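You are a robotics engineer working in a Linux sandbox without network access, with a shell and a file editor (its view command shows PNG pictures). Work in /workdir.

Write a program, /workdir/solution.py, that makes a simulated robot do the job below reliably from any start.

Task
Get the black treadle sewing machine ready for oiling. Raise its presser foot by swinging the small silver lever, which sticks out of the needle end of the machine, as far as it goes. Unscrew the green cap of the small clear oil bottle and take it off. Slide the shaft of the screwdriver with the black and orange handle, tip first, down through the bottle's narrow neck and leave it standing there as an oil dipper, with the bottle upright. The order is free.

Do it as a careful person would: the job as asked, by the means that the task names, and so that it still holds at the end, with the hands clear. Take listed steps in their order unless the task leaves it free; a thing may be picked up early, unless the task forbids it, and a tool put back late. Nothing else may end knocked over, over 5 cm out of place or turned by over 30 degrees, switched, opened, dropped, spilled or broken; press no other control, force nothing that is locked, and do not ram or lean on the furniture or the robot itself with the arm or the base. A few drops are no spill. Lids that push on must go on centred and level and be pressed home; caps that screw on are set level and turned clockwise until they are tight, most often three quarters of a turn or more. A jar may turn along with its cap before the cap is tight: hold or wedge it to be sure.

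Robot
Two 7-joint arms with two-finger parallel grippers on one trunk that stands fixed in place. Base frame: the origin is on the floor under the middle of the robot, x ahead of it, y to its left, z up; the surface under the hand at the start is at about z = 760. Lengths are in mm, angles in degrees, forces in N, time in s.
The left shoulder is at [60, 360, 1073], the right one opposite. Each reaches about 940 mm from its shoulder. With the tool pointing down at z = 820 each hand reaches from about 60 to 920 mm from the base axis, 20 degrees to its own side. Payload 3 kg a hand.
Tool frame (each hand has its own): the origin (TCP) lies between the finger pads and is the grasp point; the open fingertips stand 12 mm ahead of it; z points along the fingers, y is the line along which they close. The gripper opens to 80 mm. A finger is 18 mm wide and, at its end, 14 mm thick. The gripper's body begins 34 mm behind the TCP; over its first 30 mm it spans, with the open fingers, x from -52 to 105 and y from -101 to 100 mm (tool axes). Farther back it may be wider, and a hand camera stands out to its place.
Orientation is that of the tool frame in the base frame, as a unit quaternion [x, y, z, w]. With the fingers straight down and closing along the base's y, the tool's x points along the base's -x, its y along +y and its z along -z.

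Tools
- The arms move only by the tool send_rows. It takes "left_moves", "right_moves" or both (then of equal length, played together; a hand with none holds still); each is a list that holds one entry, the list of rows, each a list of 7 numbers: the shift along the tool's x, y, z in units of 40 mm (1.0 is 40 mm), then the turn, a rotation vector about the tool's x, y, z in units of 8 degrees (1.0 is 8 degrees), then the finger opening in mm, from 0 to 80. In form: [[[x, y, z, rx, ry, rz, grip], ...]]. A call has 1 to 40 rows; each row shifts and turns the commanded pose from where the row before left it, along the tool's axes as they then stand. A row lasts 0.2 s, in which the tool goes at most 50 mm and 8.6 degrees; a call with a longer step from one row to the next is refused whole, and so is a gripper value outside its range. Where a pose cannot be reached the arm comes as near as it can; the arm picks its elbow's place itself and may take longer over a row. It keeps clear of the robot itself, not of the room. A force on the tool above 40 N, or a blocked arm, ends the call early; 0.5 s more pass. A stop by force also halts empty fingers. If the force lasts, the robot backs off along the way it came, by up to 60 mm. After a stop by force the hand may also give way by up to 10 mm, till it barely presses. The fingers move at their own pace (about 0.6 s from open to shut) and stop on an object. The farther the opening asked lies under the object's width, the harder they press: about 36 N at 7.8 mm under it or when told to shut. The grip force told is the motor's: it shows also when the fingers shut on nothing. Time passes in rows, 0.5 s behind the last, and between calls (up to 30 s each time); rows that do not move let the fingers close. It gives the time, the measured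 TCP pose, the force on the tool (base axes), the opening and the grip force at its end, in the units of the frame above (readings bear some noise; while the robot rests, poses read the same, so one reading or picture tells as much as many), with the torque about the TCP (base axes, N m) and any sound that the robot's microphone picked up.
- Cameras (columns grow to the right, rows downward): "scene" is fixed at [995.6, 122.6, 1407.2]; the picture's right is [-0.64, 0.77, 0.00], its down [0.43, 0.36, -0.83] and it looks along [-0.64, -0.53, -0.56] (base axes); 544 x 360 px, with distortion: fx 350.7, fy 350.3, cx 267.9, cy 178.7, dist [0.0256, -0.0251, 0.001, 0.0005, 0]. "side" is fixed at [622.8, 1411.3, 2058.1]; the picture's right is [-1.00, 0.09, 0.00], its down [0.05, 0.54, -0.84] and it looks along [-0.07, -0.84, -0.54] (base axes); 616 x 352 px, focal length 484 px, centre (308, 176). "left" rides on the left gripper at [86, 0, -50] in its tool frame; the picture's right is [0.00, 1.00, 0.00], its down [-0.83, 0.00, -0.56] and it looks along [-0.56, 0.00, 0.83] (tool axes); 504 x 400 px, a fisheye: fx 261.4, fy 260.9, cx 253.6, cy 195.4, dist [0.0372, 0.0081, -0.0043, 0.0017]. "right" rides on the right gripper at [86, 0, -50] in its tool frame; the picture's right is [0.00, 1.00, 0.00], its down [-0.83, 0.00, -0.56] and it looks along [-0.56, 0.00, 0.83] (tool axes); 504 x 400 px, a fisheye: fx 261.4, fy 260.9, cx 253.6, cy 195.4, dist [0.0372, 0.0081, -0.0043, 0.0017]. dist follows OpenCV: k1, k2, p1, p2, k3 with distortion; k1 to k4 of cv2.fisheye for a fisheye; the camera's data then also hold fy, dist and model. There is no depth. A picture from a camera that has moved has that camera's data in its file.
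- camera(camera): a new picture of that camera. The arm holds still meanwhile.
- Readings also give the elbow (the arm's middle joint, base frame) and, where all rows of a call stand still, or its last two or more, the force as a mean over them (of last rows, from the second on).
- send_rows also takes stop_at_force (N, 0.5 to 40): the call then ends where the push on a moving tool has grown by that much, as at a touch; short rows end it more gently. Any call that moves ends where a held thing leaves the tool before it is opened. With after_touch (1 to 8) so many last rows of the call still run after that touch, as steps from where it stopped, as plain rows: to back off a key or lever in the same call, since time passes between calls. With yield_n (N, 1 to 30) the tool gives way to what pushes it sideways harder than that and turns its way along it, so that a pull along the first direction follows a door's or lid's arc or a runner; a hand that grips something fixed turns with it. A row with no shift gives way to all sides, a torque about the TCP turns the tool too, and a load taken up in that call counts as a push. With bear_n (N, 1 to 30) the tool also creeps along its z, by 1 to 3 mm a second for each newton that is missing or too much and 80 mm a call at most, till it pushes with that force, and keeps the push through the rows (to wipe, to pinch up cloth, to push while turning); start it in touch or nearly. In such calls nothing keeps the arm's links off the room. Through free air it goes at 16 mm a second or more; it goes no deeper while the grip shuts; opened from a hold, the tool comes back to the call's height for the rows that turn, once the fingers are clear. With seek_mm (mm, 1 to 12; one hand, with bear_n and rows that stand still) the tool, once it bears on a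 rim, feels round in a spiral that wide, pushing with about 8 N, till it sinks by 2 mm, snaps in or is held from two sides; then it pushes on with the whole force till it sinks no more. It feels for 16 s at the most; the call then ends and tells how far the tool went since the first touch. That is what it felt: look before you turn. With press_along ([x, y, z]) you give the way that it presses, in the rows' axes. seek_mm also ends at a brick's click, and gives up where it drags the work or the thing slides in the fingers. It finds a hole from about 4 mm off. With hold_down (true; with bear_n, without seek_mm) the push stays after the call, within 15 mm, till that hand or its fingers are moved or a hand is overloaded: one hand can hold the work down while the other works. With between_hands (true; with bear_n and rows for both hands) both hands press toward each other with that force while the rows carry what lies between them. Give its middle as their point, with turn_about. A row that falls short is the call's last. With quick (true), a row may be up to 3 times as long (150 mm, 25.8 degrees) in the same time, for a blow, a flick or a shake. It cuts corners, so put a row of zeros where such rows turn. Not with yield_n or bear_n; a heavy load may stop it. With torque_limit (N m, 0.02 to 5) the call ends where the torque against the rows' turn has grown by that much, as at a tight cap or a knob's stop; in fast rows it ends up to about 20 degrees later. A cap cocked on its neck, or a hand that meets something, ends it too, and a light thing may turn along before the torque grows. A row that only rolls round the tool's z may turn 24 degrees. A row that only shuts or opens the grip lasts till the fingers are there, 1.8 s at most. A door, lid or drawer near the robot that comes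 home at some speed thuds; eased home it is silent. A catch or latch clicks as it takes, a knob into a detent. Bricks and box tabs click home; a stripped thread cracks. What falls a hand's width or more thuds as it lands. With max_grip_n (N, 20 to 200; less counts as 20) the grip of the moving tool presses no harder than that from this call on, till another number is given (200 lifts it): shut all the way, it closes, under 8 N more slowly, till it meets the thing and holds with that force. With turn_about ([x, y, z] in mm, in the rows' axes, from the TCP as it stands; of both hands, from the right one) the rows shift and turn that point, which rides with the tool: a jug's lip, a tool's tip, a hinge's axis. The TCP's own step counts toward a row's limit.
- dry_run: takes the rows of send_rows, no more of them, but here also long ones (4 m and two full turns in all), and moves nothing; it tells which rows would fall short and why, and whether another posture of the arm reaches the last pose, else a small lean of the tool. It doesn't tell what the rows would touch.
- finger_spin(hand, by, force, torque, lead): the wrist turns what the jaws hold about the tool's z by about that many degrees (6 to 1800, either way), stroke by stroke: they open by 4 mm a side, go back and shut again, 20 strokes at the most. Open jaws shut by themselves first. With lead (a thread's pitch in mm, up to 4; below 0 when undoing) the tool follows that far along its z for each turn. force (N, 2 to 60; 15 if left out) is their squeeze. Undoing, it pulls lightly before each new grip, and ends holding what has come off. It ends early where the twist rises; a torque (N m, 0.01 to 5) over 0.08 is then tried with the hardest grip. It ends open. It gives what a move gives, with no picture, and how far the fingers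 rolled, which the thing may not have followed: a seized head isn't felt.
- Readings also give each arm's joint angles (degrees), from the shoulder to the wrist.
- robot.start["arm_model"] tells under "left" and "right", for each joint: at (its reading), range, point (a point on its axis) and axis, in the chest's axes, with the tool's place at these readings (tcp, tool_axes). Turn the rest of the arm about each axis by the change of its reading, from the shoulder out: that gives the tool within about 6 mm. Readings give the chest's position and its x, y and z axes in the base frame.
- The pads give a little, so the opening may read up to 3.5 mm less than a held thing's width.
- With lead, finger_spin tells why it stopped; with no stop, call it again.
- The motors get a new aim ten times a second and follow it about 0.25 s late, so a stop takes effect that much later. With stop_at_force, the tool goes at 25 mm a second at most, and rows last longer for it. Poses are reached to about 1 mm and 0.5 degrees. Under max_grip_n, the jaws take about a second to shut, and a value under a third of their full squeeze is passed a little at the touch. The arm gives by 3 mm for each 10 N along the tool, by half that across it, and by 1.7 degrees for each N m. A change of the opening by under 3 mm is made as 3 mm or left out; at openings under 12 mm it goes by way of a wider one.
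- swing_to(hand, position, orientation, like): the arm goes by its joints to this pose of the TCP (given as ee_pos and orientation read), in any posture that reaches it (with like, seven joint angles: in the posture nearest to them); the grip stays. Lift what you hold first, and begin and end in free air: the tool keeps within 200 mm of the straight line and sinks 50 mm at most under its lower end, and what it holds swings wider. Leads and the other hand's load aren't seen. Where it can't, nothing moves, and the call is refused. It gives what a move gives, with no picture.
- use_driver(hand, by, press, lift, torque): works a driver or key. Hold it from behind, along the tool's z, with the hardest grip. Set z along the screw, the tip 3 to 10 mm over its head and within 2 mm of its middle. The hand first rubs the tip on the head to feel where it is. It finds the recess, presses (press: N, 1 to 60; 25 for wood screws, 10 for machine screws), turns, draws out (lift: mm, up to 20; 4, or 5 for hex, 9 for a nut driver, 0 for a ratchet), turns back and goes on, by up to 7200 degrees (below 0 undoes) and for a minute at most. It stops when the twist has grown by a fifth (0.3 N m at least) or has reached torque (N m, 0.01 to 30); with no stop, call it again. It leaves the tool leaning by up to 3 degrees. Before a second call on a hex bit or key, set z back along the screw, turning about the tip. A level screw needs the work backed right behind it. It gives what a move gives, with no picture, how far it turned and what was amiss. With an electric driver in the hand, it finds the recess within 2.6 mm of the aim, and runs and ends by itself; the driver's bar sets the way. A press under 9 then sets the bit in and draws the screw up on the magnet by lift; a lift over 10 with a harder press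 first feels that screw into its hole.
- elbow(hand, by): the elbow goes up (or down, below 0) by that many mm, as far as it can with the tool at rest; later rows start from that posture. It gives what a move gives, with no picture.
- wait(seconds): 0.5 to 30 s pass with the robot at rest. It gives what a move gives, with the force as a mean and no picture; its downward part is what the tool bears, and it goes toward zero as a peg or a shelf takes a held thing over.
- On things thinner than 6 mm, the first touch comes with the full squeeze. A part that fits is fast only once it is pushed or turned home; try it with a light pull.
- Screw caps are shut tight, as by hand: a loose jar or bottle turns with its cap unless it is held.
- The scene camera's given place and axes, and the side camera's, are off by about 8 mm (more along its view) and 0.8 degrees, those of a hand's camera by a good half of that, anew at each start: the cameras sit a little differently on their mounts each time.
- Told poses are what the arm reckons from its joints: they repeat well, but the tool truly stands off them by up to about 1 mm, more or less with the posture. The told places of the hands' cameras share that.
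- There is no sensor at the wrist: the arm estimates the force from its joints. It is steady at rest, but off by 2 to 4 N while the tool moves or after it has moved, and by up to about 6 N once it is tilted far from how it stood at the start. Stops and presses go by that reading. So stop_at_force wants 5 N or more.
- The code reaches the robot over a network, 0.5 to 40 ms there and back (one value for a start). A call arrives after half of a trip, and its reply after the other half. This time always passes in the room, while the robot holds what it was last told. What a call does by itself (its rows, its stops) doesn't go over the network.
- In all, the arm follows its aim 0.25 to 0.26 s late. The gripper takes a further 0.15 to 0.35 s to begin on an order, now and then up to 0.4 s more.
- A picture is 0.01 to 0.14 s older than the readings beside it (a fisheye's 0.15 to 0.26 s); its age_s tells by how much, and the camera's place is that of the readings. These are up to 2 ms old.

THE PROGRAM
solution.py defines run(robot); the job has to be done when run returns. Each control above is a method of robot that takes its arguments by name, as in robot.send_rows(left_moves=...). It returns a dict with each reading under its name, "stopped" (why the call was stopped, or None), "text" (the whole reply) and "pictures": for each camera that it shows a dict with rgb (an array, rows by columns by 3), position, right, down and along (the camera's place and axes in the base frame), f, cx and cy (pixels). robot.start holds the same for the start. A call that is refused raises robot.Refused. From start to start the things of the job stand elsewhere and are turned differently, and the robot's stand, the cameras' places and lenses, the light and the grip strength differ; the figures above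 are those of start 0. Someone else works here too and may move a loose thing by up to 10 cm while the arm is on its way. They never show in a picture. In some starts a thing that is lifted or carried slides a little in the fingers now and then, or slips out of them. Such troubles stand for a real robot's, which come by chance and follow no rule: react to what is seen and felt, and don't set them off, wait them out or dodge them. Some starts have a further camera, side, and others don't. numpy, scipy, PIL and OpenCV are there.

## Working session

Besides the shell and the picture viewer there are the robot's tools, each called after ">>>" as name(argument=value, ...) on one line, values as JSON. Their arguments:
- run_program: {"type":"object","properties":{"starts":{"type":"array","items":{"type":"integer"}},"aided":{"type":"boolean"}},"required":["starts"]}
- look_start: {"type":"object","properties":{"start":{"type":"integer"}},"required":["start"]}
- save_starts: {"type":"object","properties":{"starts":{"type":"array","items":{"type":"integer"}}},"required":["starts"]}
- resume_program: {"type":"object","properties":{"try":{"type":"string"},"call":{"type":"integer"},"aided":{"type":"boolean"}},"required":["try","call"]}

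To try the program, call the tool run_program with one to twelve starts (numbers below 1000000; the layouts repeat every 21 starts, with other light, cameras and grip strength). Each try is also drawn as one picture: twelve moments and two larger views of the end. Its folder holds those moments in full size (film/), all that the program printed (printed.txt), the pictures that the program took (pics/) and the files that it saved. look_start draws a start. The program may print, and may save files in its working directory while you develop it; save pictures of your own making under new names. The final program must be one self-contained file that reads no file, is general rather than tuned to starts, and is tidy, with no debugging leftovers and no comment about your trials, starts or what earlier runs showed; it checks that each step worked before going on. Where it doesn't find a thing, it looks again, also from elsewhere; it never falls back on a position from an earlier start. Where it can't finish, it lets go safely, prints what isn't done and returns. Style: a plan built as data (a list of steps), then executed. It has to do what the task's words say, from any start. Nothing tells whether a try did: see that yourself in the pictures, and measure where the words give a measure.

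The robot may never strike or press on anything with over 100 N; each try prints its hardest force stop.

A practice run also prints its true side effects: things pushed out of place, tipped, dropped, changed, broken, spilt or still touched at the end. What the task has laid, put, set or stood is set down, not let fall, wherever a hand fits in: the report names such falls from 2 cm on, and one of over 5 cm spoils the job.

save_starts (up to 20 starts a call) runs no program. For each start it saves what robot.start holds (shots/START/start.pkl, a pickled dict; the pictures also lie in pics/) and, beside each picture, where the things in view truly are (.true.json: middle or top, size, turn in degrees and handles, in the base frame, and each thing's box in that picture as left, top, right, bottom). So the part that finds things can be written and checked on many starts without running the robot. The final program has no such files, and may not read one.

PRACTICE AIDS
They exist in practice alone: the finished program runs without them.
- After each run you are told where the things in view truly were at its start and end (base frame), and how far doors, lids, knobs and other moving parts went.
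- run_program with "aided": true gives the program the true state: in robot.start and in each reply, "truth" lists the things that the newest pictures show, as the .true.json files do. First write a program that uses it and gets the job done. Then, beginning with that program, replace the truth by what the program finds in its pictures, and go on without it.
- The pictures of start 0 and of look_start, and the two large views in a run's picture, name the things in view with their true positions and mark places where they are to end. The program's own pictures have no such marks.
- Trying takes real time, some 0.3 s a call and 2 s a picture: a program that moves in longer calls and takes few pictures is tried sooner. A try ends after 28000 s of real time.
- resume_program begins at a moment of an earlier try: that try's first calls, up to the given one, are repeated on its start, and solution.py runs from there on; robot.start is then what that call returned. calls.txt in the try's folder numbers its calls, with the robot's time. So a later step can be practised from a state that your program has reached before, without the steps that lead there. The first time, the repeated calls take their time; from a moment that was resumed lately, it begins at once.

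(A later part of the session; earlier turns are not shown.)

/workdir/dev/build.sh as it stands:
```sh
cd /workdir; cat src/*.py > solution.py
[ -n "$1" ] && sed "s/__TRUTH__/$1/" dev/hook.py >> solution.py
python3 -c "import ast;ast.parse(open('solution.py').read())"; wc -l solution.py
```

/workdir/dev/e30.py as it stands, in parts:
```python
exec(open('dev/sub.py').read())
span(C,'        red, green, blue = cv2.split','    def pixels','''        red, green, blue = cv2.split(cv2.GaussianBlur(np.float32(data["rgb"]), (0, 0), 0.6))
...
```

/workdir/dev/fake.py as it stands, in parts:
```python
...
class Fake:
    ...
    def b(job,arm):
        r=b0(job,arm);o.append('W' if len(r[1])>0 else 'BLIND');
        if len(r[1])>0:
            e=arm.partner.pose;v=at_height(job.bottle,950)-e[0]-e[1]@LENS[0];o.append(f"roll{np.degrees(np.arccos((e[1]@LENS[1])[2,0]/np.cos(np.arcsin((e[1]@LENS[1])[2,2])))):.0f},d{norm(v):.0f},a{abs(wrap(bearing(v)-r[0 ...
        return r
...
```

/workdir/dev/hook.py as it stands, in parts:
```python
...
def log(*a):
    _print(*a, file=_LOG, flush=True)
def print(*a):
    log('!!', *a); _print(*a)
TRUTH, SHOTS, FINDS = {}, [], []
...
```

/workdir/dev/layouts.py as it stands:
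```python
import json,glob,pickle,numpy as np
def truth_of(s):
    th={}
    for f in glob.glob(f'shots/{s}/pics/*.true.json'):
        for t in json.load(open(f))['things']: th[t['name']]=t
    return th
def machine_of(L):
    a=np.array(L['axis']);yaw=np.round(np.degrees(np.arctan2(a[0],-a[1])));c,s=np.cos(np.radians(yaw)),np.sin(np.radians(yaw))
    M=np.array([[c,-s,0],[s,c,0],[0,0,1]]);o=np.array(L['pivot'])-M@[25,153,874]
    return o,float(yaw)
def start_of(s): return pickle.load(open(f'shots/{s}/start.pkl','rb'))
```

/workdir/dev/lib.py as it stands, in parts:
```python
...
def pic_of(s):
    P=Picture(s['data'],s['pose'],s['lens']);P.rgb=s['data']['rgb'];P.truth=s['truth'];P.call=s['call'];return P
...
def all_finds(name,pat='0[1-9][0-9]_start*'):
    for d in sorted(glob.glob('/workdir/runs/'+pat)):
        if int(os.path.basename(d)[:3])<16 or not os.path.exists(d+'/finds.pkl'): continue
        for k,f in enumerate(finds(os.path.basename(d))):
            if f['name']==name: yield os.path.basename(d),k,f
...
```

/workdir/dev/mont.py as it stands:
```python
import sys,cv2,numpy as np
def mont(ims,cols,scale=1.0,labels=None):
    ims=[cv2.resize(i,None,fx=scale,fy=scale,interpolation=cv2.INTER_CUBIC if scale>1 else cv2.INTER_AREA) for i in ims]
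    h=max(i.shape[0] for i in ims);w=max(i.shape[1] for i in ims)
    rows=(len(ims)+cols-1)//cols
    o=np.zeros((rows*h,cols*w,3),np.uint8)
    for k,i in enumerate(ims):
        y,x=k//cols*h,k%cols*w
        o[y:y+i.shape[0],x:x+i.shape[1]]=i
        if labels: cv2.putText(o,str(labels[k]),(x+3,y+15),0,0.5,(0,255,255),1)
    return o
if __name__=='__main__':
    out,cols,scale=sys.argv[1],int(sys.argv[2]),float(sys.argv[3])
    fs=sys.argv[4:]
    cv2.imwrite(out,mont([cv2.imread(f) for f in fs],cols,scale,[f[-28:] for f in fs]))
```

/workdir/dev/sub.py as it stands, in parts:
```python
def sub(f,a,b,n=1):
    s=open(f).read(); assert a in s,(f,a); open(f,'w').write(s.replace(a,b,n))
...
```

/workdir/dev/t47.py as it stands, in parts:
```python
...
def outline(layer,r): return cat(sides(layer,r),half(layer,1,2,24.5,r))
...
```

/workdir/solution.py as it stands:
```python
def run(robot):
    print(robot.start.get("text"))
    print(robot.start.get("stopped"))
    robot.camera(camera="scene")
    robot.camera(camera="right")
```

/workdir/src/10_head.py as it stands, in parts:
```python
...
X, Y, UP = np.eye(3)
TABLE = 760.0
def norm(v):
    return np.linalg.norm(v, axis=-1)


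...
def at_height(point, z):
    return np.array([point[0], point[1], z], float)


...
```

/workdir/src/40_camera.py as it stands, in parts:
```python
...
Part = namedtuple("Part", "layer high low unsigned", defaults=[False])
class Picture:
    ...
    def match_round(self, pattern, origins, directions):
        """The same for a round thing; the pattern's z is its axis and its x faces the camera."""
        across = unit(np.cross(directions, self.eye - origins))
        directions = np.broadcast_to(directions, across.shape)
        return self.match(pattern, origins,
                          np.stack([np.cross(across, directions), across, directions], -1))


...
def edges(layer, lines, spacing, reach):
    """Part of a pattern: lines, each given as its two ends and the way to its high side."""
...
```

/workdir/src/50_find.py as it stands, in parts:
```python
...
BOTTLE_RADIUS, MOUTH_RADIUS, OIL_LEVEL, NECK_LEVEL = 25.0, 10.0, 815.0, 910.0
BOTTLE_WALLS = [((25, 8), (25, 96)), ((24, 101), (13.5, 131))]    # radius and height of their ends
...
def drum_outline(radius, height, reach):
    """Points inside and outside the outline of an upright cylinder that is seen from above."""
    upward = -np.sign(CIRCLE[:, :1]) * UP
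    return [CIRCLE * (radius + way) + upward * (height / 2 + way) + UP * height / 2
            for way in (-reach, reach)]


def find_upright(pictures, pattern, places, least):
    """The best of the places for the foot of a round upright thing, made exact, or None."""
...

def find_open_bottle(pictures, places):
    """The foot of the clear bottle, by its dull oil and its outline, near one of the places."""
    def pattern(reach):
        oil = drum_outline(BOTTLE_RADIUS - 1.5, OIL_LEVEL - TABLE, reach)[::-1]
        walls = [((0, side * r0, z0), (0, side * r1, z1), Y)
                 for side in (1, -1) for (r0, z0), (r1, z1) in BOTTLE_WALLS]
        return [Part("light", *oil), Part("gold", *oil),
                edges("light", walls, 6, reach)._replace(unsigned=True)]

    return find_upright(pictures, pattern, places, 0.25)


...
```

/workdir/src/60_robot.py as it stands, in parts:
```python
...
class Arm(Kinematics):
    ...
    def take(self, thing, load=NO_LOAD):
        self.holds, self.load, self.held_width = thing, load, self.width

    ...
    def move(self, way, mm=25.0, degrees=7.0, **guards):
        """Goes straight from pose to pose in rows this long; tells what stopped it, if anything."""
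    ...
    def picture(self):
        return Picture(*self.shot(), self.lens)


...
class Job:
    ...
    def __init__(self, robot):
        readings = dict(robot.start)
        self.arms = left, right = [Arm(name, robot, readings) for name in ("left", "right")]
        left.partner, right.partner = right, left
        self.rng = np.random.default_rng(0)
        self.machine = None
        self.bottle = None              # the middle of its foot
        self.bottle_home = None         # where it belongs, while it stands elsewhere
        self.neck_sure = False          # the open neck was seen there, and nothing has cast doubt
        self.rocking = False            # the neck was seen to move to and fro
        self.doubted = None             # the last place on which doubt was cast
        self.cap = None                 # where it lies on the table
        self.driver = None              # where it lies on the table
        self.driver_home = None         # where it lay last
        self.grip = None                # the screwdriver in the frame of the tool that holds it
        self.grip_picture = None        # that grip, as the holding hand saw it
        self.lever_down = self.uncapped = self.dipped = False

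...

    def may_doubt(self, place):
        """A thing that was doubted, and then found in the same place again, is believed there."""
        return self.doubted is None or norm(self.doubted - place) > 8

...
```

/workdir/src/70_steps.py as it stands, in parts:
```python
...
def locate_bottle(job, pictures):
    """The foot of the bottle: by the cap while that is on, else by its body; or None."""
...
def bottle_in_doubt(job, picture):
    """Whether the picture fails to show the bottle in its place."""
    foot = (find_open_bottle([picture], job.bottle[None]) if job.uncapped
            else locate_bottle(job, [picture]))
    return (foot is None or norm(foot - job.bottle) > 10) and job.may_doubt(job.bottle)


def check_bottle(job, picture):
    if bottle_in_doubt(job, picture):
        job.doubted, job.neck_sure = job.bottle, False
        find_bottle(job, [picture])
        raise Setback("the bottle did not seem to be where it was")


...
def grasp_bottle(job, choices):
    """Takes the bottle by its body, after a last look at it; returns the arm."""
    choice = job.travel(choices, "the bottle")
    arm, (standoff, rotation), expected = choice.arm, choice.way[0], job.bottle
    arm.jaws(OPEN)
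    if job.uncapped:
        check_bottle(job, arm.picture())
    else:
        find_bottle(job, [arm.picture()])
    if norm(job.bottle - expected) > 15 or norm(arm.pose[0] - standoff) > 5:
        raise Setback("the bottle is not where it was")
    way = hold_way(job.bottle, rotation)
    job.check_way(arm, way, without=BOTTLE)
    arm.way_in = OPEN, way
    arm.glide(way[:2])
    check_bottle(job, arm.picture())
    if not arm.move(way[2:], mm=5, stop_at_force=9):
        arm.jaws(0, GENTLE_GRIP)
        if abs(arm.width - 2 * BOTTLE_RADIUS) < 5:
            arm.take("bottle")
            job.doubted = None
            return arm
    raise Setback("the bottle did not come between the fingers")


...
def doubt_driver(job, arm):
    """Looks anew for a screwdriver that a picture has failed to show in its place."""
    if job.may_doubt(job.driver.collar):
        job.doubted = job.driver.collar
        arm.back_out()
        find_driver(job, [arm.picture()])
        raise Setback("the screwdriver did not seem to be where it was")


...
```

>>> resume_program(try="025_start56", call=187, aided=true)

```text
start 56: the program ran to its end; ended at 329 s after 2 calls; force stops 1, the hardest at 40 N; side effects: none; picture: runs/026_start56/film.png
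truly, at the start (base frame, mm): treadle machine foot lever middle [815.0, -148.0, 885.0], turned to 0.0 degrees (shut 0.0, open 50.0); hair oil bottle middle [596.0, -302.0, 835.0], turned 119.0 degrees; cross screwdriver middle [715.0, 55.0, 775.0], turned 2.0 degrees; thread cop middle [609.0, -468.0, 921.0], turned -90.0 degrees; hair oil cap middle [596.0, -302.0, 908.0], turned 119.0 degrees; thread cop middle [654.0, -446.0, 921.0], turned -90.0 degrees; thread cop middle [651.0, -496.0, 921.0], turned -90.0 degrees; thread cop middle [610.0, -463.0, 876.0], turned -90.0 degrees; thread cop middle [658.0, -448.0, 876.0], turned -90.0 degrees; tall plastic jar middle [638.0, -470.0, 887.0], turned -90.0 degrees; thread cop middle [647.0, -497.0, 876.0], turned -90.0 degrees; thread cop middle [611.0, -459.0, 831.0], turned -90.0 degrees; thread cop middle [661.0, -452.0, 831.0], turned -90.0 degrees; thread cop middle [642.0, -498.0, 831.0], turned -90.0 degrees; thread cop middle [613.0, -455.0, 786.0], turned -90.0 degrees; thread cop middle [663.0, -455.0, 786.0], turned -90.0 degrees
truly, at the end (base frame, mm): treadle machine foot lever middle [823.0, -148.0, 847.0], turned to 50.0 degrees (shut 0.0, open 50.0); hair oil bottle middle [596.0, -302.0, 835.0], turned 118.0 degrees; cross screwdriver middle [716.0, 63.0, 775.0], turned 1.0 degrees; hair oil cap middle [663.0, -129.0, 767.0], turned 123.0 degrees; red sash middle [625.0, 266.0, 727.0], its own corners [[568.0, 319.0, 605.0], [566.0, 154.0, 761.0], [681.0, 135.0, 762.0], [680.0, 315.0, 627.0]], 54% lying open; tied bundle middle [834.0, 218.0, 798.0], turned -90.0 degrees; rag ball middle [933.0, -70.0, 799.0], turned -90.0 degrees; treadle machine needle bar middle [830.0, -185.0, 881.0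], slid to 0.0 (shut 0.0, open 28.0); treadle machine presser foot middle [845.0, -185.0, 787.0], slid to 11.5 (shut 0.0, open 12.0); pattern box middle [1004.0, 130.0, 812.0], turned -90.0 degrees; yellow leggings middle [614.0, 870.0, 1415.0], its own corners [[505.0, 893.0, 849.0], [790.0, 830.0, 931.0], [900.0, 811.0, 1507.0], [323.0, 950.0, 1331.0]], 5% lying open; bobbin middle [770.0, -315.0, 771.0], turned -90.0 degrees
truly, parts that move: treadle machine foot lever turns from 0 (shut) to 50 (open) degrees: 0 at the start, 0 to 50 on the way, 50 at the end; treadle machine needle bar slides from 0 (shut) to 28 (open) mm: 0 at the start, 0 to 0 on the way, 0 at the end; treadle machine presser foot slides from 0 (shut) to 12 (open) mm: 0 at the start, 0 to 11.5 on the way, 11.5 at the end; treadle machine stitch dial turns from 0 (shut) to 140 (open) degrees: 0 at the start, 0 to 0 on the way, 0 at the end; treadle machine hand wheel turns from 0 (shut) to 360 (open) degrees: 0 at the start, 0 to 0 on the way, 0 at the end
clock: 329.3
left_ee_pos: [340.5, 660.8, 1220.4]
left_orientation: [-0.381, 0.924, 0.0, 0.0]
left_wrist_force: [1.0, -0.6, 0.8]
left_torque: [0.08, 0.12, -0.18]
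left_width: 80.0
left_grasp_force: 0.0
left_joint angles: [-73.5, -28.9, 20.5, 123.5, 9.8, 83.9, -11.5]
left_elbow: [64.0, 270.1, 1387.3]
right_ee_pos: [657.9, 58.7, 812.9]
right_orientation: [-0.019, 0.996, 0.001, 0.087]
right_wrist_force: [-2.2, -1.0, -0.6]
right_torque: [0.01, -0.19, 0.16]
right_width: 21.2
right_grasp_force: 0.0
right_joint angles: [66.5, 56.3, -37.9, 86.9, 37.5, 41.5, 14.9]
right_elbow: [226.1, -106.0, 1194.0]
right joints allow a turn about the tool's z of: [110.0, -270.0]
chest position: [-0.0, -0.0, 1073.0]
chest axes: [[1.0, 0.0, 0.0], [0.0, 1.0, 0.0], [0.0, 0.0, 1.0]]
stops so far: 1, the hardest at 40 N
stopped in row 33 (right hand): the held thing left the tool; the commanded pose is now the measured one
stopped in row 33 (right hand): the held thing left the tool; the commanded pose is now the measured one
```

```bash
cd /workdir; grep -h 'stopped' runs/0{19,21,22,24}_*/log.txt | sed 's/.*stopped/stopped/' | sed 's/[0-9][0-9.]*/N/g' | sed 's/(left hand)\|(right hand)//' | sort | uniq -c | sort -rn | head; grep -n 'force' runs/0{19,21,22,24}_*/log.txt | grep -v 'grown\|touch' | cut -c1-220 | head -12; sed -n '1,36p' runs/025_start56/calls.txt | awk '{printf "%s:%s:%s ", $1,$2,substr($4,1,4)}' | fold -w 200
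```

```text
     51 stopped in row N : the force on the tool changed by as much as was asked; the 
     46 stopped in row N : the force on the tool changed by as much as was asked; the  
     16 stopped in row N : the force on the tool changed by as much as was asked; the c 
     16 stopped in row N : the force on the tool changed by as much as was asked; the  heard: click
     15 stopped in row N : the force on the tool changed by as much as was asked; the heard: click
      5 stopped in row N : the held thing left the tool; the commanded pose is now the  
      3 stopped in row N : the held thing left the tool; the commanded pose is now the 
      2 stopped in row N : the held thing left the tool; the commanded pose is now the heard: thud
      1 stopped in row N : the held thing left the tool; the commanded pose is now th 
runs/019_start0/log.txt:26:15 28.8 R190 r send_ 17 12 [ 633.4 -466.2  880.2] w 79.8 F [-0.4 -0.3 -1.5]  stopped in row 10 (right hand): the force on the tool changed by as much as was asked; the 
runs/019_start0/log.txt:76:55 97.7 R664 r send_ 10 7 [ 616.8 -195.1  771.7] w 32.7 F [ 1.9 -0.2  0.2]  stopped in row 10 (right hand): the force on the tool changed by as much as was asked; the 
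runs/019_start0/log.txt:136:100 173.0 R1110 r send_ 15 7 [ 477.4 -396.9  958.1] w 32.7 F [ 1.6 -0.3 -2.5]  stopped in row 12 (right hand): the force on the tool changed by as much as was asked; the 
runs/019_start12/log.txt:30:19 35.3 R225 r send_ 16 12 [ 626.7 -372.   836.1] w 79.5 F [-2.4 -0.1  3.5]  stopped in row 13 (right hand): the force on the tool changed by as much as was asked; the heard: click
runs/019_start12/log.txt:79:57 104.2 R680 r send_ 10 7 [726.  -77.  772.5] w 32.6 F [-0.2  0.8  0.1]  stopped in row 10 (right hand): the force on the tool changed by as much as was asked; the 
runs/019_start12/log.txt:135:99 173.0 R1079 r send_ 15 7 [ 512.6 -358.1  945.6] w 31.0 F [ 1.3 -0.7  1.2]  stopped in row 11 (right hand): the force on the tool changed by as much as was asked; the 
runs/019_start13/log.txt:28:17 33.8 R216 l send_ 19 12 [ 761.5 -150.1  870.6] w 79.2 F [-6.7  3.5  4.9]  stopped in row 16 (left hand): the force on the tool changed by as much as was asked; the  
runs/019_start13/log.txt:74:53 95.4 R641 r send_ 10 7 [ 679.7 -249.9  772.4] w 33.0 F [0.7 0.1 1.7]  stopped in row 10 (right hand): the force on the tool changed by as much as was asked; the 
runs/019_start13/log.txt:107:78 150.8 R949 l send_ 9 7 [738.8  -7.1 775.6] w 26.7 F [-3.6  3.4 -0.6]  stopped in row 9 (left hand): the force on the tool changed by as much as was asked; the c 
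runs/019_start13/log.txt:145:104 191.5 R1237 l send_ 15 7 [651.6 -73.9 946.2] w 31.4 F [-4.3  4.1  2.9]  stopped in row 9 (left hand): the force on the tool changed by as much as was asked; the c 
runs/019_start15/log.txt:25:14 31.1 R207 r send_ 16 12 [714.8  70.4 823. ] w 79.4 F [-6.4 -2.4  2.9]  stopped in row 14 (right hand): the force on the tool changed by as much as was asked; the heard: click
runs/019_start15/log.txt:70:46 85.9 R607 l send_ 10 7 [659.5 180.4 772.3] w 32.9 F [0.4 0.3 0.4]  stopped in row 10 (left hand): the force on the tool changed by as much as was asked; the  
1:1.0:wait 2:1.1:came 3:2.4:wait 4:2.4:came 5:6.8:swin 6:8.2:swin 7:9.7:swin 8:10.7:wait 9:10.7:came 10:19.7:swin 11:21.4:swin 12:23.0:swin 13:24.5:swin 14:25.9:swin 15:27.1:swin 16:28.0:swin 17:29.1:
send 18:32.8:send 19:36.1:send 20:38.6:send 21:41.8:swin 22:43.5:swin 23:46.0:swin 24:47.9:swin 25:49.8:swin 26:51.8:swin 27:52.9:wait 28:52.9:came 29:54.0:send 30:55.0:wait 31:55.0:came 32:58.6:send 
33:60.5:send 34:63.2:swin 35:64.3:swin 36:65.5:swin 
```

>>> resume_program(try="025_start56", call=55, aided=false)

```text
start 56: the program ran to its end; ended at 99 s after 2 calls; force stops 0; side effects: hair oil bottle is still touched; picture: runs/027_start56/film.png
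truly, at the start (base frame, mm): treadle machine foot lever middle [815.0, -148.0, 885.0], turned to 0.0 degrees (shut 0.0, open 50.0); hair oil bottle middle [596.0, -302.0, 835.0], turned 119.0 degrees; cross screwdriver middle [715.0, 55.0, 775.0], turned 2.0 degrees; thread cop middle [609.0, -468.0, 921.0], turned -90.0 degrees; hair oil cap middle [596.0, -302.0, 908.0], turned 119.0 degrees; thread cop middle [654.0, -446.0, 921.0], turned -90.0 degrees; thread cop middle [651.0, -496.0, 921.0], turned -90.0 degrees; thread cop middle [610.0, -463.0, 876.0], turned -90.0 degrees; thread cop middle [658.0, -448.0, 876.0], turned -90.0 degrees; tall plastic jar middle [638.0, -470.0, 887.0], turned -90.0 degrees; thread cop middle [647.0, -497.0, 876.0], turned -90.0 degrees; thread cop middle [611.0, -459.0, 831.0], turned -90.0 degrees; thread cop middle [661.0, -452.0, 831.0], turned -90.0 degrees; thread cop middle [642.0, -498.0, 831.0], turned -90.0 degrees; thread cop middle [613.0, -455.0, 786.0], turned -90.0 degrees; thread cop middle [663.0, -455.0, 786.0], turned -90.0 degrees
truly, at the end (base frame, mm): treadle machine foot lever middle [823.0, -148.0, 847.0], turned to 50.0 degrees (shut 0.0, open 50.0); hair oil bottle middle [596.0, -302.0, 835.0], turned 118.0 degrees; cross screwdriver middle [715.0, 55.0, 775.0], turned 2.0 degrees; thread cop middle [613.0, -455.0, 786.0], turned -90.0 degrees; thread cop middle [611.0, -459.0, 831.0], turned -90.0 degrees; thread cop middle [661.0, -452.0, 831.0], turned -90.0 degrees; thread cop middle [658.0, -448.0, 876.0], turned -90.0 degrees; thread cop middle [663.0, -455.0, 786.0], turned -90.0 degrees; thread cop middle [610.0, -463.0, 876.0], turned -90.0 degrees; treadle machine needle bar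 middle [830.0, -185.0, 881.0], slid to 0.0 (shut 0.0, open 28.0); tall plastic jar middle [638.0, -470.0, 887.0], turned -90.0 degrees; bobbin middle [770.0, -315.0, 771.0], turned -90.0 degrees; thread cop middle [654.0, -446.0, 921.0], turned -90.0 degrees; hair oil cap middle [663.0, -129.0, 767.0], turned 123.0 degrees; thread cop middle [609.0, -468.0, 921.0], turned -90.0 degrees; thread cop middle [642.0, -498.0, 831.0], turned -90.0 degrees
truly, parts that move: treadle machine foot lever turns from 0 (shut) to 50 (open) degrees: 0 at the start, 0 to 50 on the way, 50 at the end; treadle machine needle bar slides from 0 (shut) to 28 (open) mm: 0 at the start, 0 to 0 on the way, 0 at the end; treadle machine presser foot slides from 0 (shut) to 12 (open) mm: 0 at the start, 0 to 11.5 on the way, 11.5 at the end; treadle machine stitch dial turns from 0 (shut) to 140 (open) degrees: 0 at the start, 0 to 0 on the way, 0 at the end; treadle machine hand wheel turns from 0 (shut) to 360 (open) degrees: 0 at the start, 0 to 0 on the way, 0 at the end
clock: 98.6
left_ee_pos: [599.4, -304.4, 821.1]
left_orientation: [0.7, -0.187, 0.666, 0.178]
left_wrist_force: [2.9, 1.5, 2.8]
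left_torque: [0.32, 0.44, -0.43]
left_width: 49.4
left_grasp_force: 30.0
left_joint angles: [-100.8, -77.0, 138.0, 63.1, -121.0, 30.3, -6.8]
left_elbow: [174.0, 54.1, 1084.3]
right_ee_pos: [690.3, -104.1, 950.8]
right_orientation: [-0.093, 0.996, -0.002, -0.001]
right_wrist_force: [-1.4, -0.8, -3.1]
right_torque: [0.06, -0.08, -0.03]
right_width: 8.4
right_grasp_force: 0.0
right_joint angles: [31.3, 30.3, -10.9, 94.4, 6.4, 56.1, 7.6]
right_elbow: [264.1, -254.0, 1305.0]
right joints allow a turn about the tool's z of: [130.0, -230.0]
chest position: [0.1, 0.1, 1073.0]
chest axes: [[1.0, 0.0001, 0.0], [-0.0001, 1.0, 0.0], [0.0, 0.0, 1.0]]
heard: thud
stopped in row 10 (right hand): the held thing left the tool; the commanded pose is now the measured one
stopped in row 10 (right hand): the held thing left the tool; the commanded pose is now the measured one
```

>>> resume_program(try="025_start56", call=123, aided=false)

```text
start 56: the program ran to its end; ended at 217 s after 2 calls; force stops 1, the hardest at 50 N; side effects: hair oil bottle/cap tipped; screwdriver is still touched; picture: runs/028_start56/film.png
truly, at the start (base frame, mm): treadle machine foot lever middle [815.0, -148.0, 885.0], turned to 0.0 degrees (shut 0.0, open 50.0); hair oil bottle middle [596.0, -302.0, 835.0], turned 119.0 degrees; cross screwdriver middle [715.0, 55.0, 775.0], turned 2.0 degrees; thread cop middle [609.0, -468.0, 921.0], turned -90.0 degrees; hair oil cap middle [596.0, -302.0, 908.0], turned 119.0 degrees; thread cop middle [654.0, -446.0, 921.0], turned -90.0 degrees; thread cop middle [651.0, -496.0, 921.0], turned -90.0 degrees; thread cop middle [610.0, -463.0, 876.0], turned -90.0 degrees; thread cop middle [658.0, -448.0, 876.0], turned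 -90.0 degrees; tall plastic jar middle [638.0, -470.0, 887.0], turned -90.0 degrees; thread cop middle [647.0, -497.0, 876.0], turned -90.0 degrees; thread cop middle [611.0, -459.0, 831.0], turned -90.0 degrees; thread cop middle [661.0, -452.0, 831.0], turned -90.0 degrees; thread cop middle [642.0, -498.0, 831.0], turned -90.0 degrees; thread cop middle [613.0, -455.0, 786.0], turned -90.0 degrees; thread cop middle [663.0, -455.0, 786.0], turned -90.0 degrees
truly, at the end (base frame, mm): treadle machine foot lever middle [823.0, -148.0, 847.0], turned to 50.0 degrees (shut 0.0, open 50.0); hair oil bottle middle [596.0, -302.0, 835.0], turned 118.0 degrees; cross screwdriver middle [716.0, 59.0, 775.0], turned 3.0 degrees; hair oil cap middle [636.0, 118.0, 767.0], turned -103.0 degrees; red sash middle [625.0, 266.0, 727.0], its own corners [[568.0, 319.0, 605.0], [566.0, 154.0, 761.0], [681.0, 135.0, 762.0], [680.0, 315.0, 627.0]], 54% lying open; tied bundle middle [834.0, 218.0, 798.0], turned -90.0 degrees; rag ball middle [933.0, -70.0, 799.0], turned -90.0 degrees; treadle machine presser foot middle [845.0, -185.0, 787.0], slid to 11.5 (shut 0.0, open 12.0); treadle machine needle bar middle [830.0, -185.0, 881.0], slid to 0.0 (shut 0.0, open 28.0); pattern box middle [1004.0, 130.0, 812.0], turned -90.0 degrees; bobbin middle [770.0, -315.0, 771.0], turned -90.0 degrees
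truly, parts that move: treadle machine foot lever turns from 0 (shut) to 50 (open) degrees: 0 at the start, 0 to 50 on the way, 50 at the end; treadle machine needle bar slides from 0 (shut) to 28 (open) mm: 0 at the start, 0 to 0 on the way, 0 at the end; treadle machine presser foot slides from 0 (shut) to 12 (open) mm: 11.5 at the start, 11.5 to 11.5 on the way, 11.5 at the end; treadle machine hand wheel turns from 0 (shut) to 360 (open) degrees: 0 at the start, 0 to 0 on the way, 0 at the end; treadle machine stitch dial turns from 0 (shut) to 140 (open) degrees: 0 at the start, 0 to 0 on the way, 0 at the end
clock: 217.2
left_ee_pos: [340.3, 660.0, 1219.7]
left_orientation: [-0.383, 0.924, -0.001, 0.002]
left_wrist_force: [1.7, 0.3, 1.4]
left_torque: [0.01, 0.08, -0.25]
left_width: 80.0
left_grasp_force: 0.0
left_joint angles: [-73.6, -29.1, 20.6, 123.7, 10.1, 83.8, -11.5]
left_elbow: [63.0, 269.1, 1387.3]
right_ee_pos: [663.8, 54.8, 803.0]
right_orientation: [-0.022, 0.998, 0.002, 0.065]
right_wrist_force: [0.1, -2.2, -0.1]
right_torque: [0.13, -0.07, 0.1]
right_width: 0.0
right_grasp_force: 26.9
right_joint angles: [39.9, 49.9, -5.9, 85.8, 0.8, 38.3, 33.2]
right_elbow: [291.1, -178.0, 1214.0]
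right joints allow a turn about the tool's z of: [110.0, -270.0]
chest position: [-0.0, -0.0, 1073.0]
chest axes: [[1.0, 0.0, 0.0], [0.0, 1.0, 0.0], [0.0, 0.0, 1.0]]
stops so far: 1, the hardest at 50 N
stopped in row 1 (right hand): the force on the tool changed by as much as was asked; the commanded pose now lies on the row's line, as far along as the tool got
stopped in row 1 (right hand): the force on the tool changed by as much as was asked; the commanded pose now lies on the row's line, as far along as the tool got
```

```bash
cd /workdir; sh dev/build.sh False
```

```text
1961 solution.py
```

>>> run_program(starts=[56,57], aided=true)

```text
start 56: the program ran to its end; ended at 196 s after 116 calls; force stops 0; side effects: none; picture: runs/029_start56/film.png
truly, at the start (base frame, mm): treadle machine foot lever middle [815.0, -148.0, 885.0], turned to 0.0 degrees (shut 0.0, open 50.0); hair oil bottle middle [596.0, -302.0, 835.0], turned 119.0 degrees; cross screwdriver middle [715.0, 55.0, 775.0], turned 2.0 degrees; thread cop middle [609.0, -468.0, 921.0], turned -90.0 degrees; hair oil cap middle [596.0, -302.0, 908.0], turned 119.0 degrees; thread cop middle [654.0, -446.0, 921.0], turned -90.0 degrees; thread cop middle [651.0, -496.0, 921.0], turned -90.0 degrees; thread cop middle [610.0, -463.0, 876.0], turned -90.0 degrees; thread cop middle [658.0, -448.0, 876.0], turned -90.0 degrees; tall plastic jar middle [638.0, -470.0, 887.0], turned -90.0 degrees; thread cop middle [647.0, -497.0, 876.0], turned -90.0 degrees; thread cop middle [611.0, -459.0, 831.0], turned -90.0 degrees; thread cop middle [661.0, -452.0, 831.0], turned -90.0 degrees; thread cop middle [642.0, -498.0, 831.0], turned -90.0 degrees; thread cop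 middle [613.0, -455.0, 786.0], turned -90.0 degrees; thread cop middle [663.0, -455.0, 786.0], turned -90.0 degrees
truly, at the end (base frame, mm): treadle machine foot lever middle [823.0, -148.0, 847.0], turned to 50.0 degrees (shut 0.0, open 50.0); hair oil bottle middle [596.0, -302.0, 835.0], turned 118.0 degrees; cross screwdriver middle [597.0, -295.0, 909.0], turned 82.0 degrees; thread cop middle [609.0, -468.0, 921.0], turned -90.0 degrees
truly, parts that move: treadle machine foot lever turns from 0 (shut) to 50 (open) degrees: 0 at the start, 0 to 50 on the way, 50 at the end; treadle machine needle bar slides from 0 (shut) to 28 (open) mm: 0 at the start, 0 to 0 on the way, 0 at the end; treadle machine presser foot slides from 0 (shut) to 12 (open) mm: 0 at the start, 0 to 11.5 on the way, 11.5 at the end; treadle machine stitch dial turns from 0 (shut) to 140 (open) degrees: 0 at the start, 0 to 0 on the way, 0 at the end; treadle machine hand wheel turns from 0 (shut) to 360 (open) degrees: 0 at the start, 0 to 0 on the way, 0 at the end
The machine is ready for oiling.

start 57: the program ran to its end; ended at 169 s after 105 calls; force stops 0; side effects: none; picture: runs/029_start57/film.png
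truly, at the start (base frame, mm): treadle machine foot lever middle [765.0, 102.0, 885.0], turned to 0.0 degrees (shut 0.0, open 50.0); hair oil bottle middle [582.0, -56.0, 835.0], turned -176.0 degrees; cross screwdriver middle [679.0, 310.0, 775.0], turned 12.0 degrees; thread cop middle [559.0, -218.0, 921.0], turned -90.0 degrees; thread cop middle [604.0, -196.0, 921.0], turned -90.0 degrees; thread cop middle [601.0, -246.0, 921.0], turned -90.0 degrees; thread cop middle [560.0, -213.0, 876.0], turned -90.0 degrees; thread cop middle [597.0, -247.0, 876.0], turned -90.0 degrees; thread cop middle [608.0, -198.0, 876.0], turned -90.0 degrees; hair oil cap middle [582.0, -56.0, 908.0], turned -176.0 degrees; tall plastic jar middle [588.0, -220.0, 887.0], turned -90.0 degrees; thread cop middle [561.0, -209.0, 831.0], turned -90.0 degrees; thread cop middle [592.0, -248.0, 831.0], turned -90.0 degrees; thread cop middle [611.0, -202.0, 831.0], turned -90.0 degrees; treadle machine hand wheel middle [795.0, -251.0, 919.0], turned to 0.0 degrees (shut 0.0, open 360.0); thread cop middle [563.0, -205.0, 786.0], turned -90.0 degrees
truly, at the end (base frame, mm): treadle machine foot lever middle [773.0, 102.0, 847.0], turned to 50.0 degrees (shut 0.0, open 50.0); hair oil bottle middle [582.0, -56.0, 835.0], turned -177.0 degrees; cross screwdriver middle [581.0, -51.0, 909.0], turned 99.0 degrees
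truly, parts that move: treadle machine foot lever turns from 0 (shut) to 50 (open) degrees: 0 at the start, 0 to 50 on the way, 50 at the end; treadle machine hand wheel turns from 0 (shut) to 360 (open) degrees: 0 at the start, 0 to 0 on the way, 0 at the end; treadle machine needle bar slides from 0 (shut) to 28 (open) mm: 0 at the start, 0 to 0 on the way, 0 at the end; treadle machine presser foot slides from 0 (shut) to 12 (open) mm: 0 at the start, 0 to 11.5 on the way, 11.5 at the end; treadle machine stitch dial turns from 0 (shut) to 140 (open) degrees: 0 at the start, 0 to 0 on the way, 0 at the end
The machine is ready for oiling.
```

```bash
cd /workdir; ls runs/026_start56/pics; python3 - <<'E'
from PIL import Image, ImageDraw
import glob
fs=sorted(glob.glob('runs/026_start56/pics/*.png'))
fs=[f for f in fs if 'left' not in f][-2:]+[f'runs/025_start56/pics/{n}.png' for n in ('167_right','172_right','204_right','208_right')]
W=Image.new('RGB',(544*3,400*2))
for i,f in enumerate(fs):
    im=Image.open(f).convert('RGB'); ImageDraw.Draw(im).text((5,5),f[5:],fill='yellow')
    W.paste(im,((i%3)*544,(i//3)*400))
W.save('dev/v56.png')
E
cut -c1-170 runs/029_start56/log.txt | grep -v ' swing ' | sed -n '/pick up the screwdriver/,$p'
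```

```text
223_scene.json
223_scene.png
224_right.json
224_right.png
== pick up the screwdriver
   travel the screwdriver 20 best 91
81 142.3 R541 l camer   [632.4  52.1 885.1] w 79.6 F [ 1.2 -0.3  1.1]   
   > find_lying_driver 10 ('err', array([ 1.7,  0.2, -0.9]), 'tip', array([ 1.8, -1.7, -0.9]))
82 143.8 R545 l send_ 4  [648.5  53.3 811.6] w 47.7 F [2.5 0.4 2. ]   
84 144.8 R549 l camer   [648.5  53.7 811.8] w 47.7 F [2.7 0.6 1.7]   
   > shows 11 True 0.27 [0.6]
85 146.8 R555 l send_ 7 9 [654.4  53.6 776.5] w 47.7 F [0.5 0.6 2. ]   
86 148.4 R561 l send_ 2  [654.2  53.5 776.4] w 33.0 F [0.8 1.  2.4]   
88 149.4 R567 l camer   [654.2  53.5 776.4] w 33.0 F [0.7 0.8 2.1]   
   > shows 12 True 0 [0.4]
89 150.8 R574 l send_ 4  [650.9  53.7 816.3] w 33.0 F [1.7 0.2 0.6]   
      truth D [711.0, 55.0, 815.0] yaw 1.0 tilt 0  [[655.0, 54.0, 815.0]]
== stand the screwdriver in the bottle
   travel the bottle's neck 3 best 114
90 161.0 R619 l send_ 31  [ 598.1 -297.  1094.9] w 33.0 F [2.  0.9 1.5]   
      truth D [598.0, -294.0, 1034.0] yaw 80.0 tilt 86  [[597.0, -299.0, 1090.0]]
96 168.7 R658 r camer   [ 452.1 -200.1  943.7] w 50.0 F [-0.7 -3.1  1.2]   
   > find_open_bottle 13 ('err', array([ 2.4, -2. ,  0. ]))
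98 169.7 R664 l camer   [ 596.7 -297.5 1094.7] w 33.0 F [ 0.2 -0.1  0.9]   
   > slide 14 7.0 [-1.1 -0.5 -0.7] [-1.  -0.9 -0.9]
   > find_held_driver 15 ('err', array([ 0.4, -0.3,  1.9]), 'tip', array([1.1, 0.8, 2. ]))
99 170.5 R667 l send_ 1  [ 597.1 -296.7 1093.6] w 33.0 F [ 1.  -0.4  1. ]   
100 171.4 R671 l send_ 2  [ 597.4 -296.8 1081.7] w 33.0 F [-0.4 -1.1  1.5]   
      truth D [597.0, -294.0, 1021.0] yaw 83.0 tilt 86  [[596.0, -299.0, 1077.0]]
101 173.6 R680 l send_ 8 7 [ 597.4 -297.1 1065.6] w 33.0 F [0.4 0.  1.1]   
      truth D [597.0, -295.0, 1005.0] yaw 83.0 tilt 86  [[597.0, -299.0, 1061.0]]
102 177.5 R696 l send_ 17 8 [ 596.9 -298.6  982. ] w 32.5 F [0.  0.1 1.2]   
      truth D [597.0, -296.0, 921.0] yaw 80.0 tilt 86  [[596.0, -300.0, 977.0]]
103 180.3 R709 l send_ 15 7 [ 597.2 -298.   970.3] w 32.5 F [1.6 0.3 3.5]  stopped in row 11 (left hand): the force on the tool changed by as much as was asked; the  
      truth D [597.0, -295.0, 909.0] yaw 80.0 tilt 86  [[596.0, -300.0, 966.0]]
105 181.3 R715 r camer   [ 452.1 -200.   943.7] w 50.0 F [-0.7 -3.   1.3]   
   > find_open_bottle 16 ('err', array([ 3.9, -2.7,  0. ]))
106 183.0 R721 l send_ 2  [ 597.1 -298.   970.3] w 79.8 F [1.6 0.4 3.4]   
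      truth D [597.0, -295.0, 909.0] yaw 82.0 tilt 82  [[596.0, -304.0, 965.0]]
107 184.9 R726 l send_ 6  [ 615.  -230.3  971.5] w 79.8 F [ 2.2 -1.1  0.9]   
109 185.9 R729 l camer   [ 615.  -230.5  971.3] w 79.8 F [ 2.1 -1.1  1.1]   
111 187.0 R733 r camer   [ 452.1 -200.   943.7] w 50.0 F [-0.8 -2.9  1.3]   
   > find_dipper 17 ('err', array([-0.9, -2.3, -0.3]), 'tip', array([-2.9, -3.8, -0.5]))
== clear the hands
!! The machine is ready for oiling.
```

View /workdir/dev/v56.png

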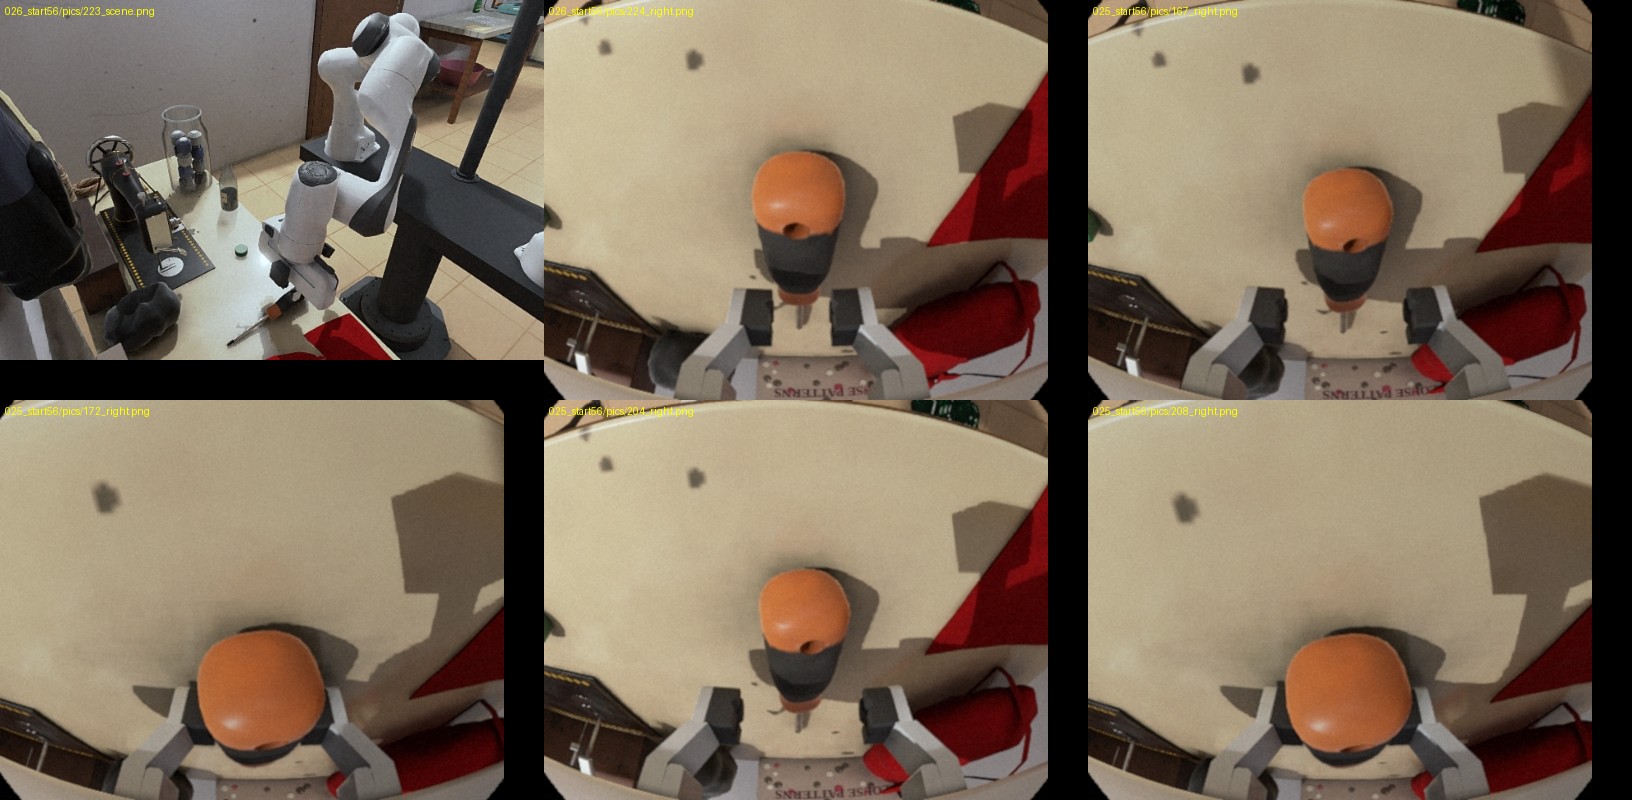

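```bash
cd /workdir; rm -rf dev/src_025; cp -r src dev/src_025; cat dev/sub.py; python3 - <<'E'
exec(open('dev/sub.py').read())
sub(F,'''def find_open_bottle(pictures, places):
    """The foot of the clear bottle, by its dull oil and its outline, near one of the places."""
    def pattern(reach):
        oil = drum_outline(BOTTLE_RADIUS - 1.5, OIL_LEVEL - TABLE, reach)[::-1]
        walls = [((0, side * r0, z0), (0, side * r1, z1), Y)
                 for side in (1, -1) for (r0, z0), (r1, z1) in BOTTLE_WALLS]
        return [Part("light", *oil), Part("gold", *oil),
                edges("light", walls, 6, reach)._replace(unsigned=True)]

    return find_upright(pictures, pattern, places, 0.25)
''','''def bottle_pattern(reach):
    """The clear bottle: its dull oil and its outline."""
    oil = drum_outline(BOTTLE_RADIUS - 1.5, OIL_LEVEL - TABLE, reach)[::-1]
    walls = [((0, side * r0, z0), (0, side * r1, z1), Y)
             for side in (1, -1) for (r0, z0), (r1, z1) in BOTTLE_WALLS]
    return [Part("light", *oil), Part("gold", *oil),
            edges("light", walls, 6, reach)._replace(unsigned=True)]


def find_open_bottle(pictures, places):
    """The foot of the bottle without its cap, near one of the places; or None."""
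    return find_upright(pictures, bottle_pattern, places, 0.25)


def shows_open_bottle(picture, foot):
    return picture.match_round(bottle_pattern(5), foot[None], UP)[0] > 0.28
''')
sub(R,'''        self.doubted = None             # the last place on which doubt was cast
''','''        self.doubted = {}               # for each thing, the last place on which doubt was cast
''')
sub(R,'''    def may_doubt(self, place):''','''    def may_doubt(self, thing, place):''')
sub(R,'''        return self.doubted is None or norm(self.doubted - place) > 8''','''        return thing not in self.doubted or norm(self.doubted[thing] - place) > 8''')
sub(S,'''    foot = (find_open_bottle([picture], job.bottle[None]) if job.uncapped
            else locate_bottle(job, [picture]))
    return (foot is None or norm(foot - job.bottle) > 10) and job.may_doubt(job.bottle)
''','''    if job.uncapped:
        shown = shows_open_bottle(picture, job.bottle)
    else:
        foot = locate_bottle(job, [picture])
        shown = foot is not None and norm(foot - job.bottle) < 10
    return not shown and job.may_doubt("bottle", job.bottle)
''')
sub(S,'''        job.doubted, job.neck_sure = job.bottle, False''','''        job.doubted["bottle"], job.neck_sure = job.bottle, False''')
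sub(S,'''            arm.take("bottle")
            job.doubted = None''','''            arm.take("bottle")
            job.doubted.pop("bottle", None)''')
sub(S,'''    if job.may_doubt(job.driver.collar):
        job.doubted = job.driver.collar''','''    if job.may_doubt("screwdriver", job.driver.collar):
        job.doubted["screwdriver"] = job.driver.collar''')
sub(S,'''    job.doubted = None
    arm.move(way[2:3]''','''    job.doubted.pop("screwdriver", None)
    arm.move(way[2:3]''')
E
grep -n 'doubted\|may_doubt' src/*.py; cat dev/fk.sh; grep -n 'find_open_bottle\|shows_driver' dev/fake*.py dev/fk*.py 2>/dev/null
```

```text
def sub(f,a,b,n=1):
    s=open(f).read(); assert a in s,(f,a); open(f,'w').write(s.replace(a,b,n))
def span(f,a,b,new):
    s=open(f).read(); i=s.index(a); j=s.index(b,i+1) if b else len(s); open(f,'w').write(s[:i]+new+s[j:])
H='src/10_head.py';A='src/20_arm.py';L='src/30_plan.py';C='src/40_camera.py';F='src/50_find.py';R='src/60_robot.py';S='src/70_steps.py';P='src/80_run.py'
src/60_robot.py:164:        self.doubted = {}               # for each thing, the last place on which doubt was cast
src/60_robot.py:178:    def may_doubt(self, thing, place):
src/60_robot.py:179:        """A thing that was doubted, and then found in the same place again, is believed there."""
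src/60_robot.py:180:        return thing not in self.doubted or norm(self.doubted[thing] - place) > 8
src/70_steps.py:140:    return not shown and job.may_doubt("bottle", job.bottle)
src/70_steps.py:145:        job.doubted["bottle"], job.neck_sure = job.bottle, False
src/70_steps.py:207:            job.doubted.pop("bottle", None)
src/70_steps.py:480:    if job.may_doubt("screwdriver", job.driver.collar):
src/70_steps.py:481:        job.doubted["screwdriver"] = job.driver.collar
src/70_steps.py:505:    job.doubted.pop("screwdriver", None)
export OMP_NUM_THREADS=1 OPENBLAS_NUM_THREADS=1; cd /workdir
printf '%s\n' "$@" | xargs -P2 -I{} sh -c 'python3 dev/fake.py {} > /tmp/fk{} 2>&1'
for n in "$@"; do grep -v 'ready for oiling' /tmp/fk$n | uniq -c | sed 's/^ *1 //' | tail -8; done
dev/fake.py:58:    G['find_cap']=lambda p,m,level=901:(F.b+UP*141 if F.c is None else None) if level>800 else F.c;G['find_open_bottle']=lambda *a:F.b;G['find_lying_driver']=lambda *a:F.d;G['find_held_driver']=lambda *a:F.d;G['shows_driver']=lambda *a:True;G['slide_between']=lambda *a:0;G['find_dipper']=lambda *a:F.d if F.d.collar[2]>900 else None;G['find_neck']=lambda *a:F.b+UP*150
```

```bash
cd /workdir; sed -i "s/G\['shows_driver'\]=lambda \*a:True;/G['shows_driver']=G['shows_open_bottle']=lambda *a:True;/" dev/fake.py
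cat >> dev/hook.py <<'E'
_showsb = shows_open_bottle
def shows_open_bottle(picture, foot):
    r = _showsb(picture, foot)
    FINDS.append(dict(name='showsb', pictures=[picture.saved], args=[foot], found=r, truth=dict(TRUTH)))
    log('   > showsb', len(FINDS) - 1, r, round(float(picture.match_round(bottle_pattern(5), foot[None], UP)[0]), 2))
    return r
E
cat > dev/t63.py <<'E'
from lib import *
near,far=[],[]
for run,k,f in all_finds('find_open_bottle'):
    if len(f['args'][0])!=1: continue
    P=pic_of(f['pictures'][0]);b=f['args'][0][0];t=at_height(f['truth']['B']['centre'],TABLE)
    m=float(P.match_round(bottle_pattern(5),b[None],UP)[0])
    if norm(t-b)>6: print('displaced',run,m,shows_open_bottle(P,b));continue
    (near if norm(P.eye-b)<235 else far).append(m)
np.set_printoptions(precision=2)
print(len(near),np.sort(near));print(len(far),np.sort(far)[:12])
E
python3 dev/t63.py; time sh dev/fk.sh 0 3 6 13 14 15
```

```text
displaced 019_start6 0.06981254369020462 False
7 [0.46 0.5  0.54 0.58 0.59 0.59 0.66]
102 [0.32 0.37 0.38 0.38 0.39 0.4  0.41 0.41 0.41 0.42 0.42 0.42]
0 lever:r73/289 bottl:l68/12 cap:r46/4 ace f:r75>121 screw:r89/10 bottl:r105>4 W roll90,d259,a55,p0 calls 125 pics 17 deg 1401 t 13
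3 bottl:r52/27 lever:r43/12 bottl:r85/30 cap:l57/8 ace f:l92>32 screw:l85/18 bottl:l115>5 W roll90,d248,a80,p31 calls 128 pics 19 deg 1091 t 19
6 lever:r68/449 bottl:r52/13 bottl:l75/13 cap:r55/4 ace f:r67>48 bottl:r51/12 screw:r86/10 bottl:r100>3 W roll90,d259,a70,p0 calls 156 pics 24 deg 1475 t 29
13 lever:l33/13 bottl:l87/46 cap:r60/8 ace f:r93>58 screw:l37/5 screw:l60/7 bottl:l106>3 W roll90,d259,a75,p0 calls 129 pics 20 deg 975 t 53
14 lever:r64/809 bottl:l73/10 cap:r52/2 ace f:r84>64 screw:r88/20 bottl:r100>3 W roll90,d329,a55,p1 calls 118 pics 17 deg 1249 t 22
15 lever:l67/604 bottl:l74/15 cap:r48/2 ace f:r51/11 screw:l93/10 bottl:l118>4 W roll90,d253,a90,p15 calls 103 pics 17 deg 909 t 22
real	1m29.216s
user	2m23.332s
sys	0m10.108s
```

```bash
cd /workdir; sh dev/build.sh; grep -c 'TRUTH\|hook' solution.py; awk 'length>100' solution.py | wc -l; cp solution.py dev/final_candidate_2.py
```

```text
1877 solution.py
0
0
```

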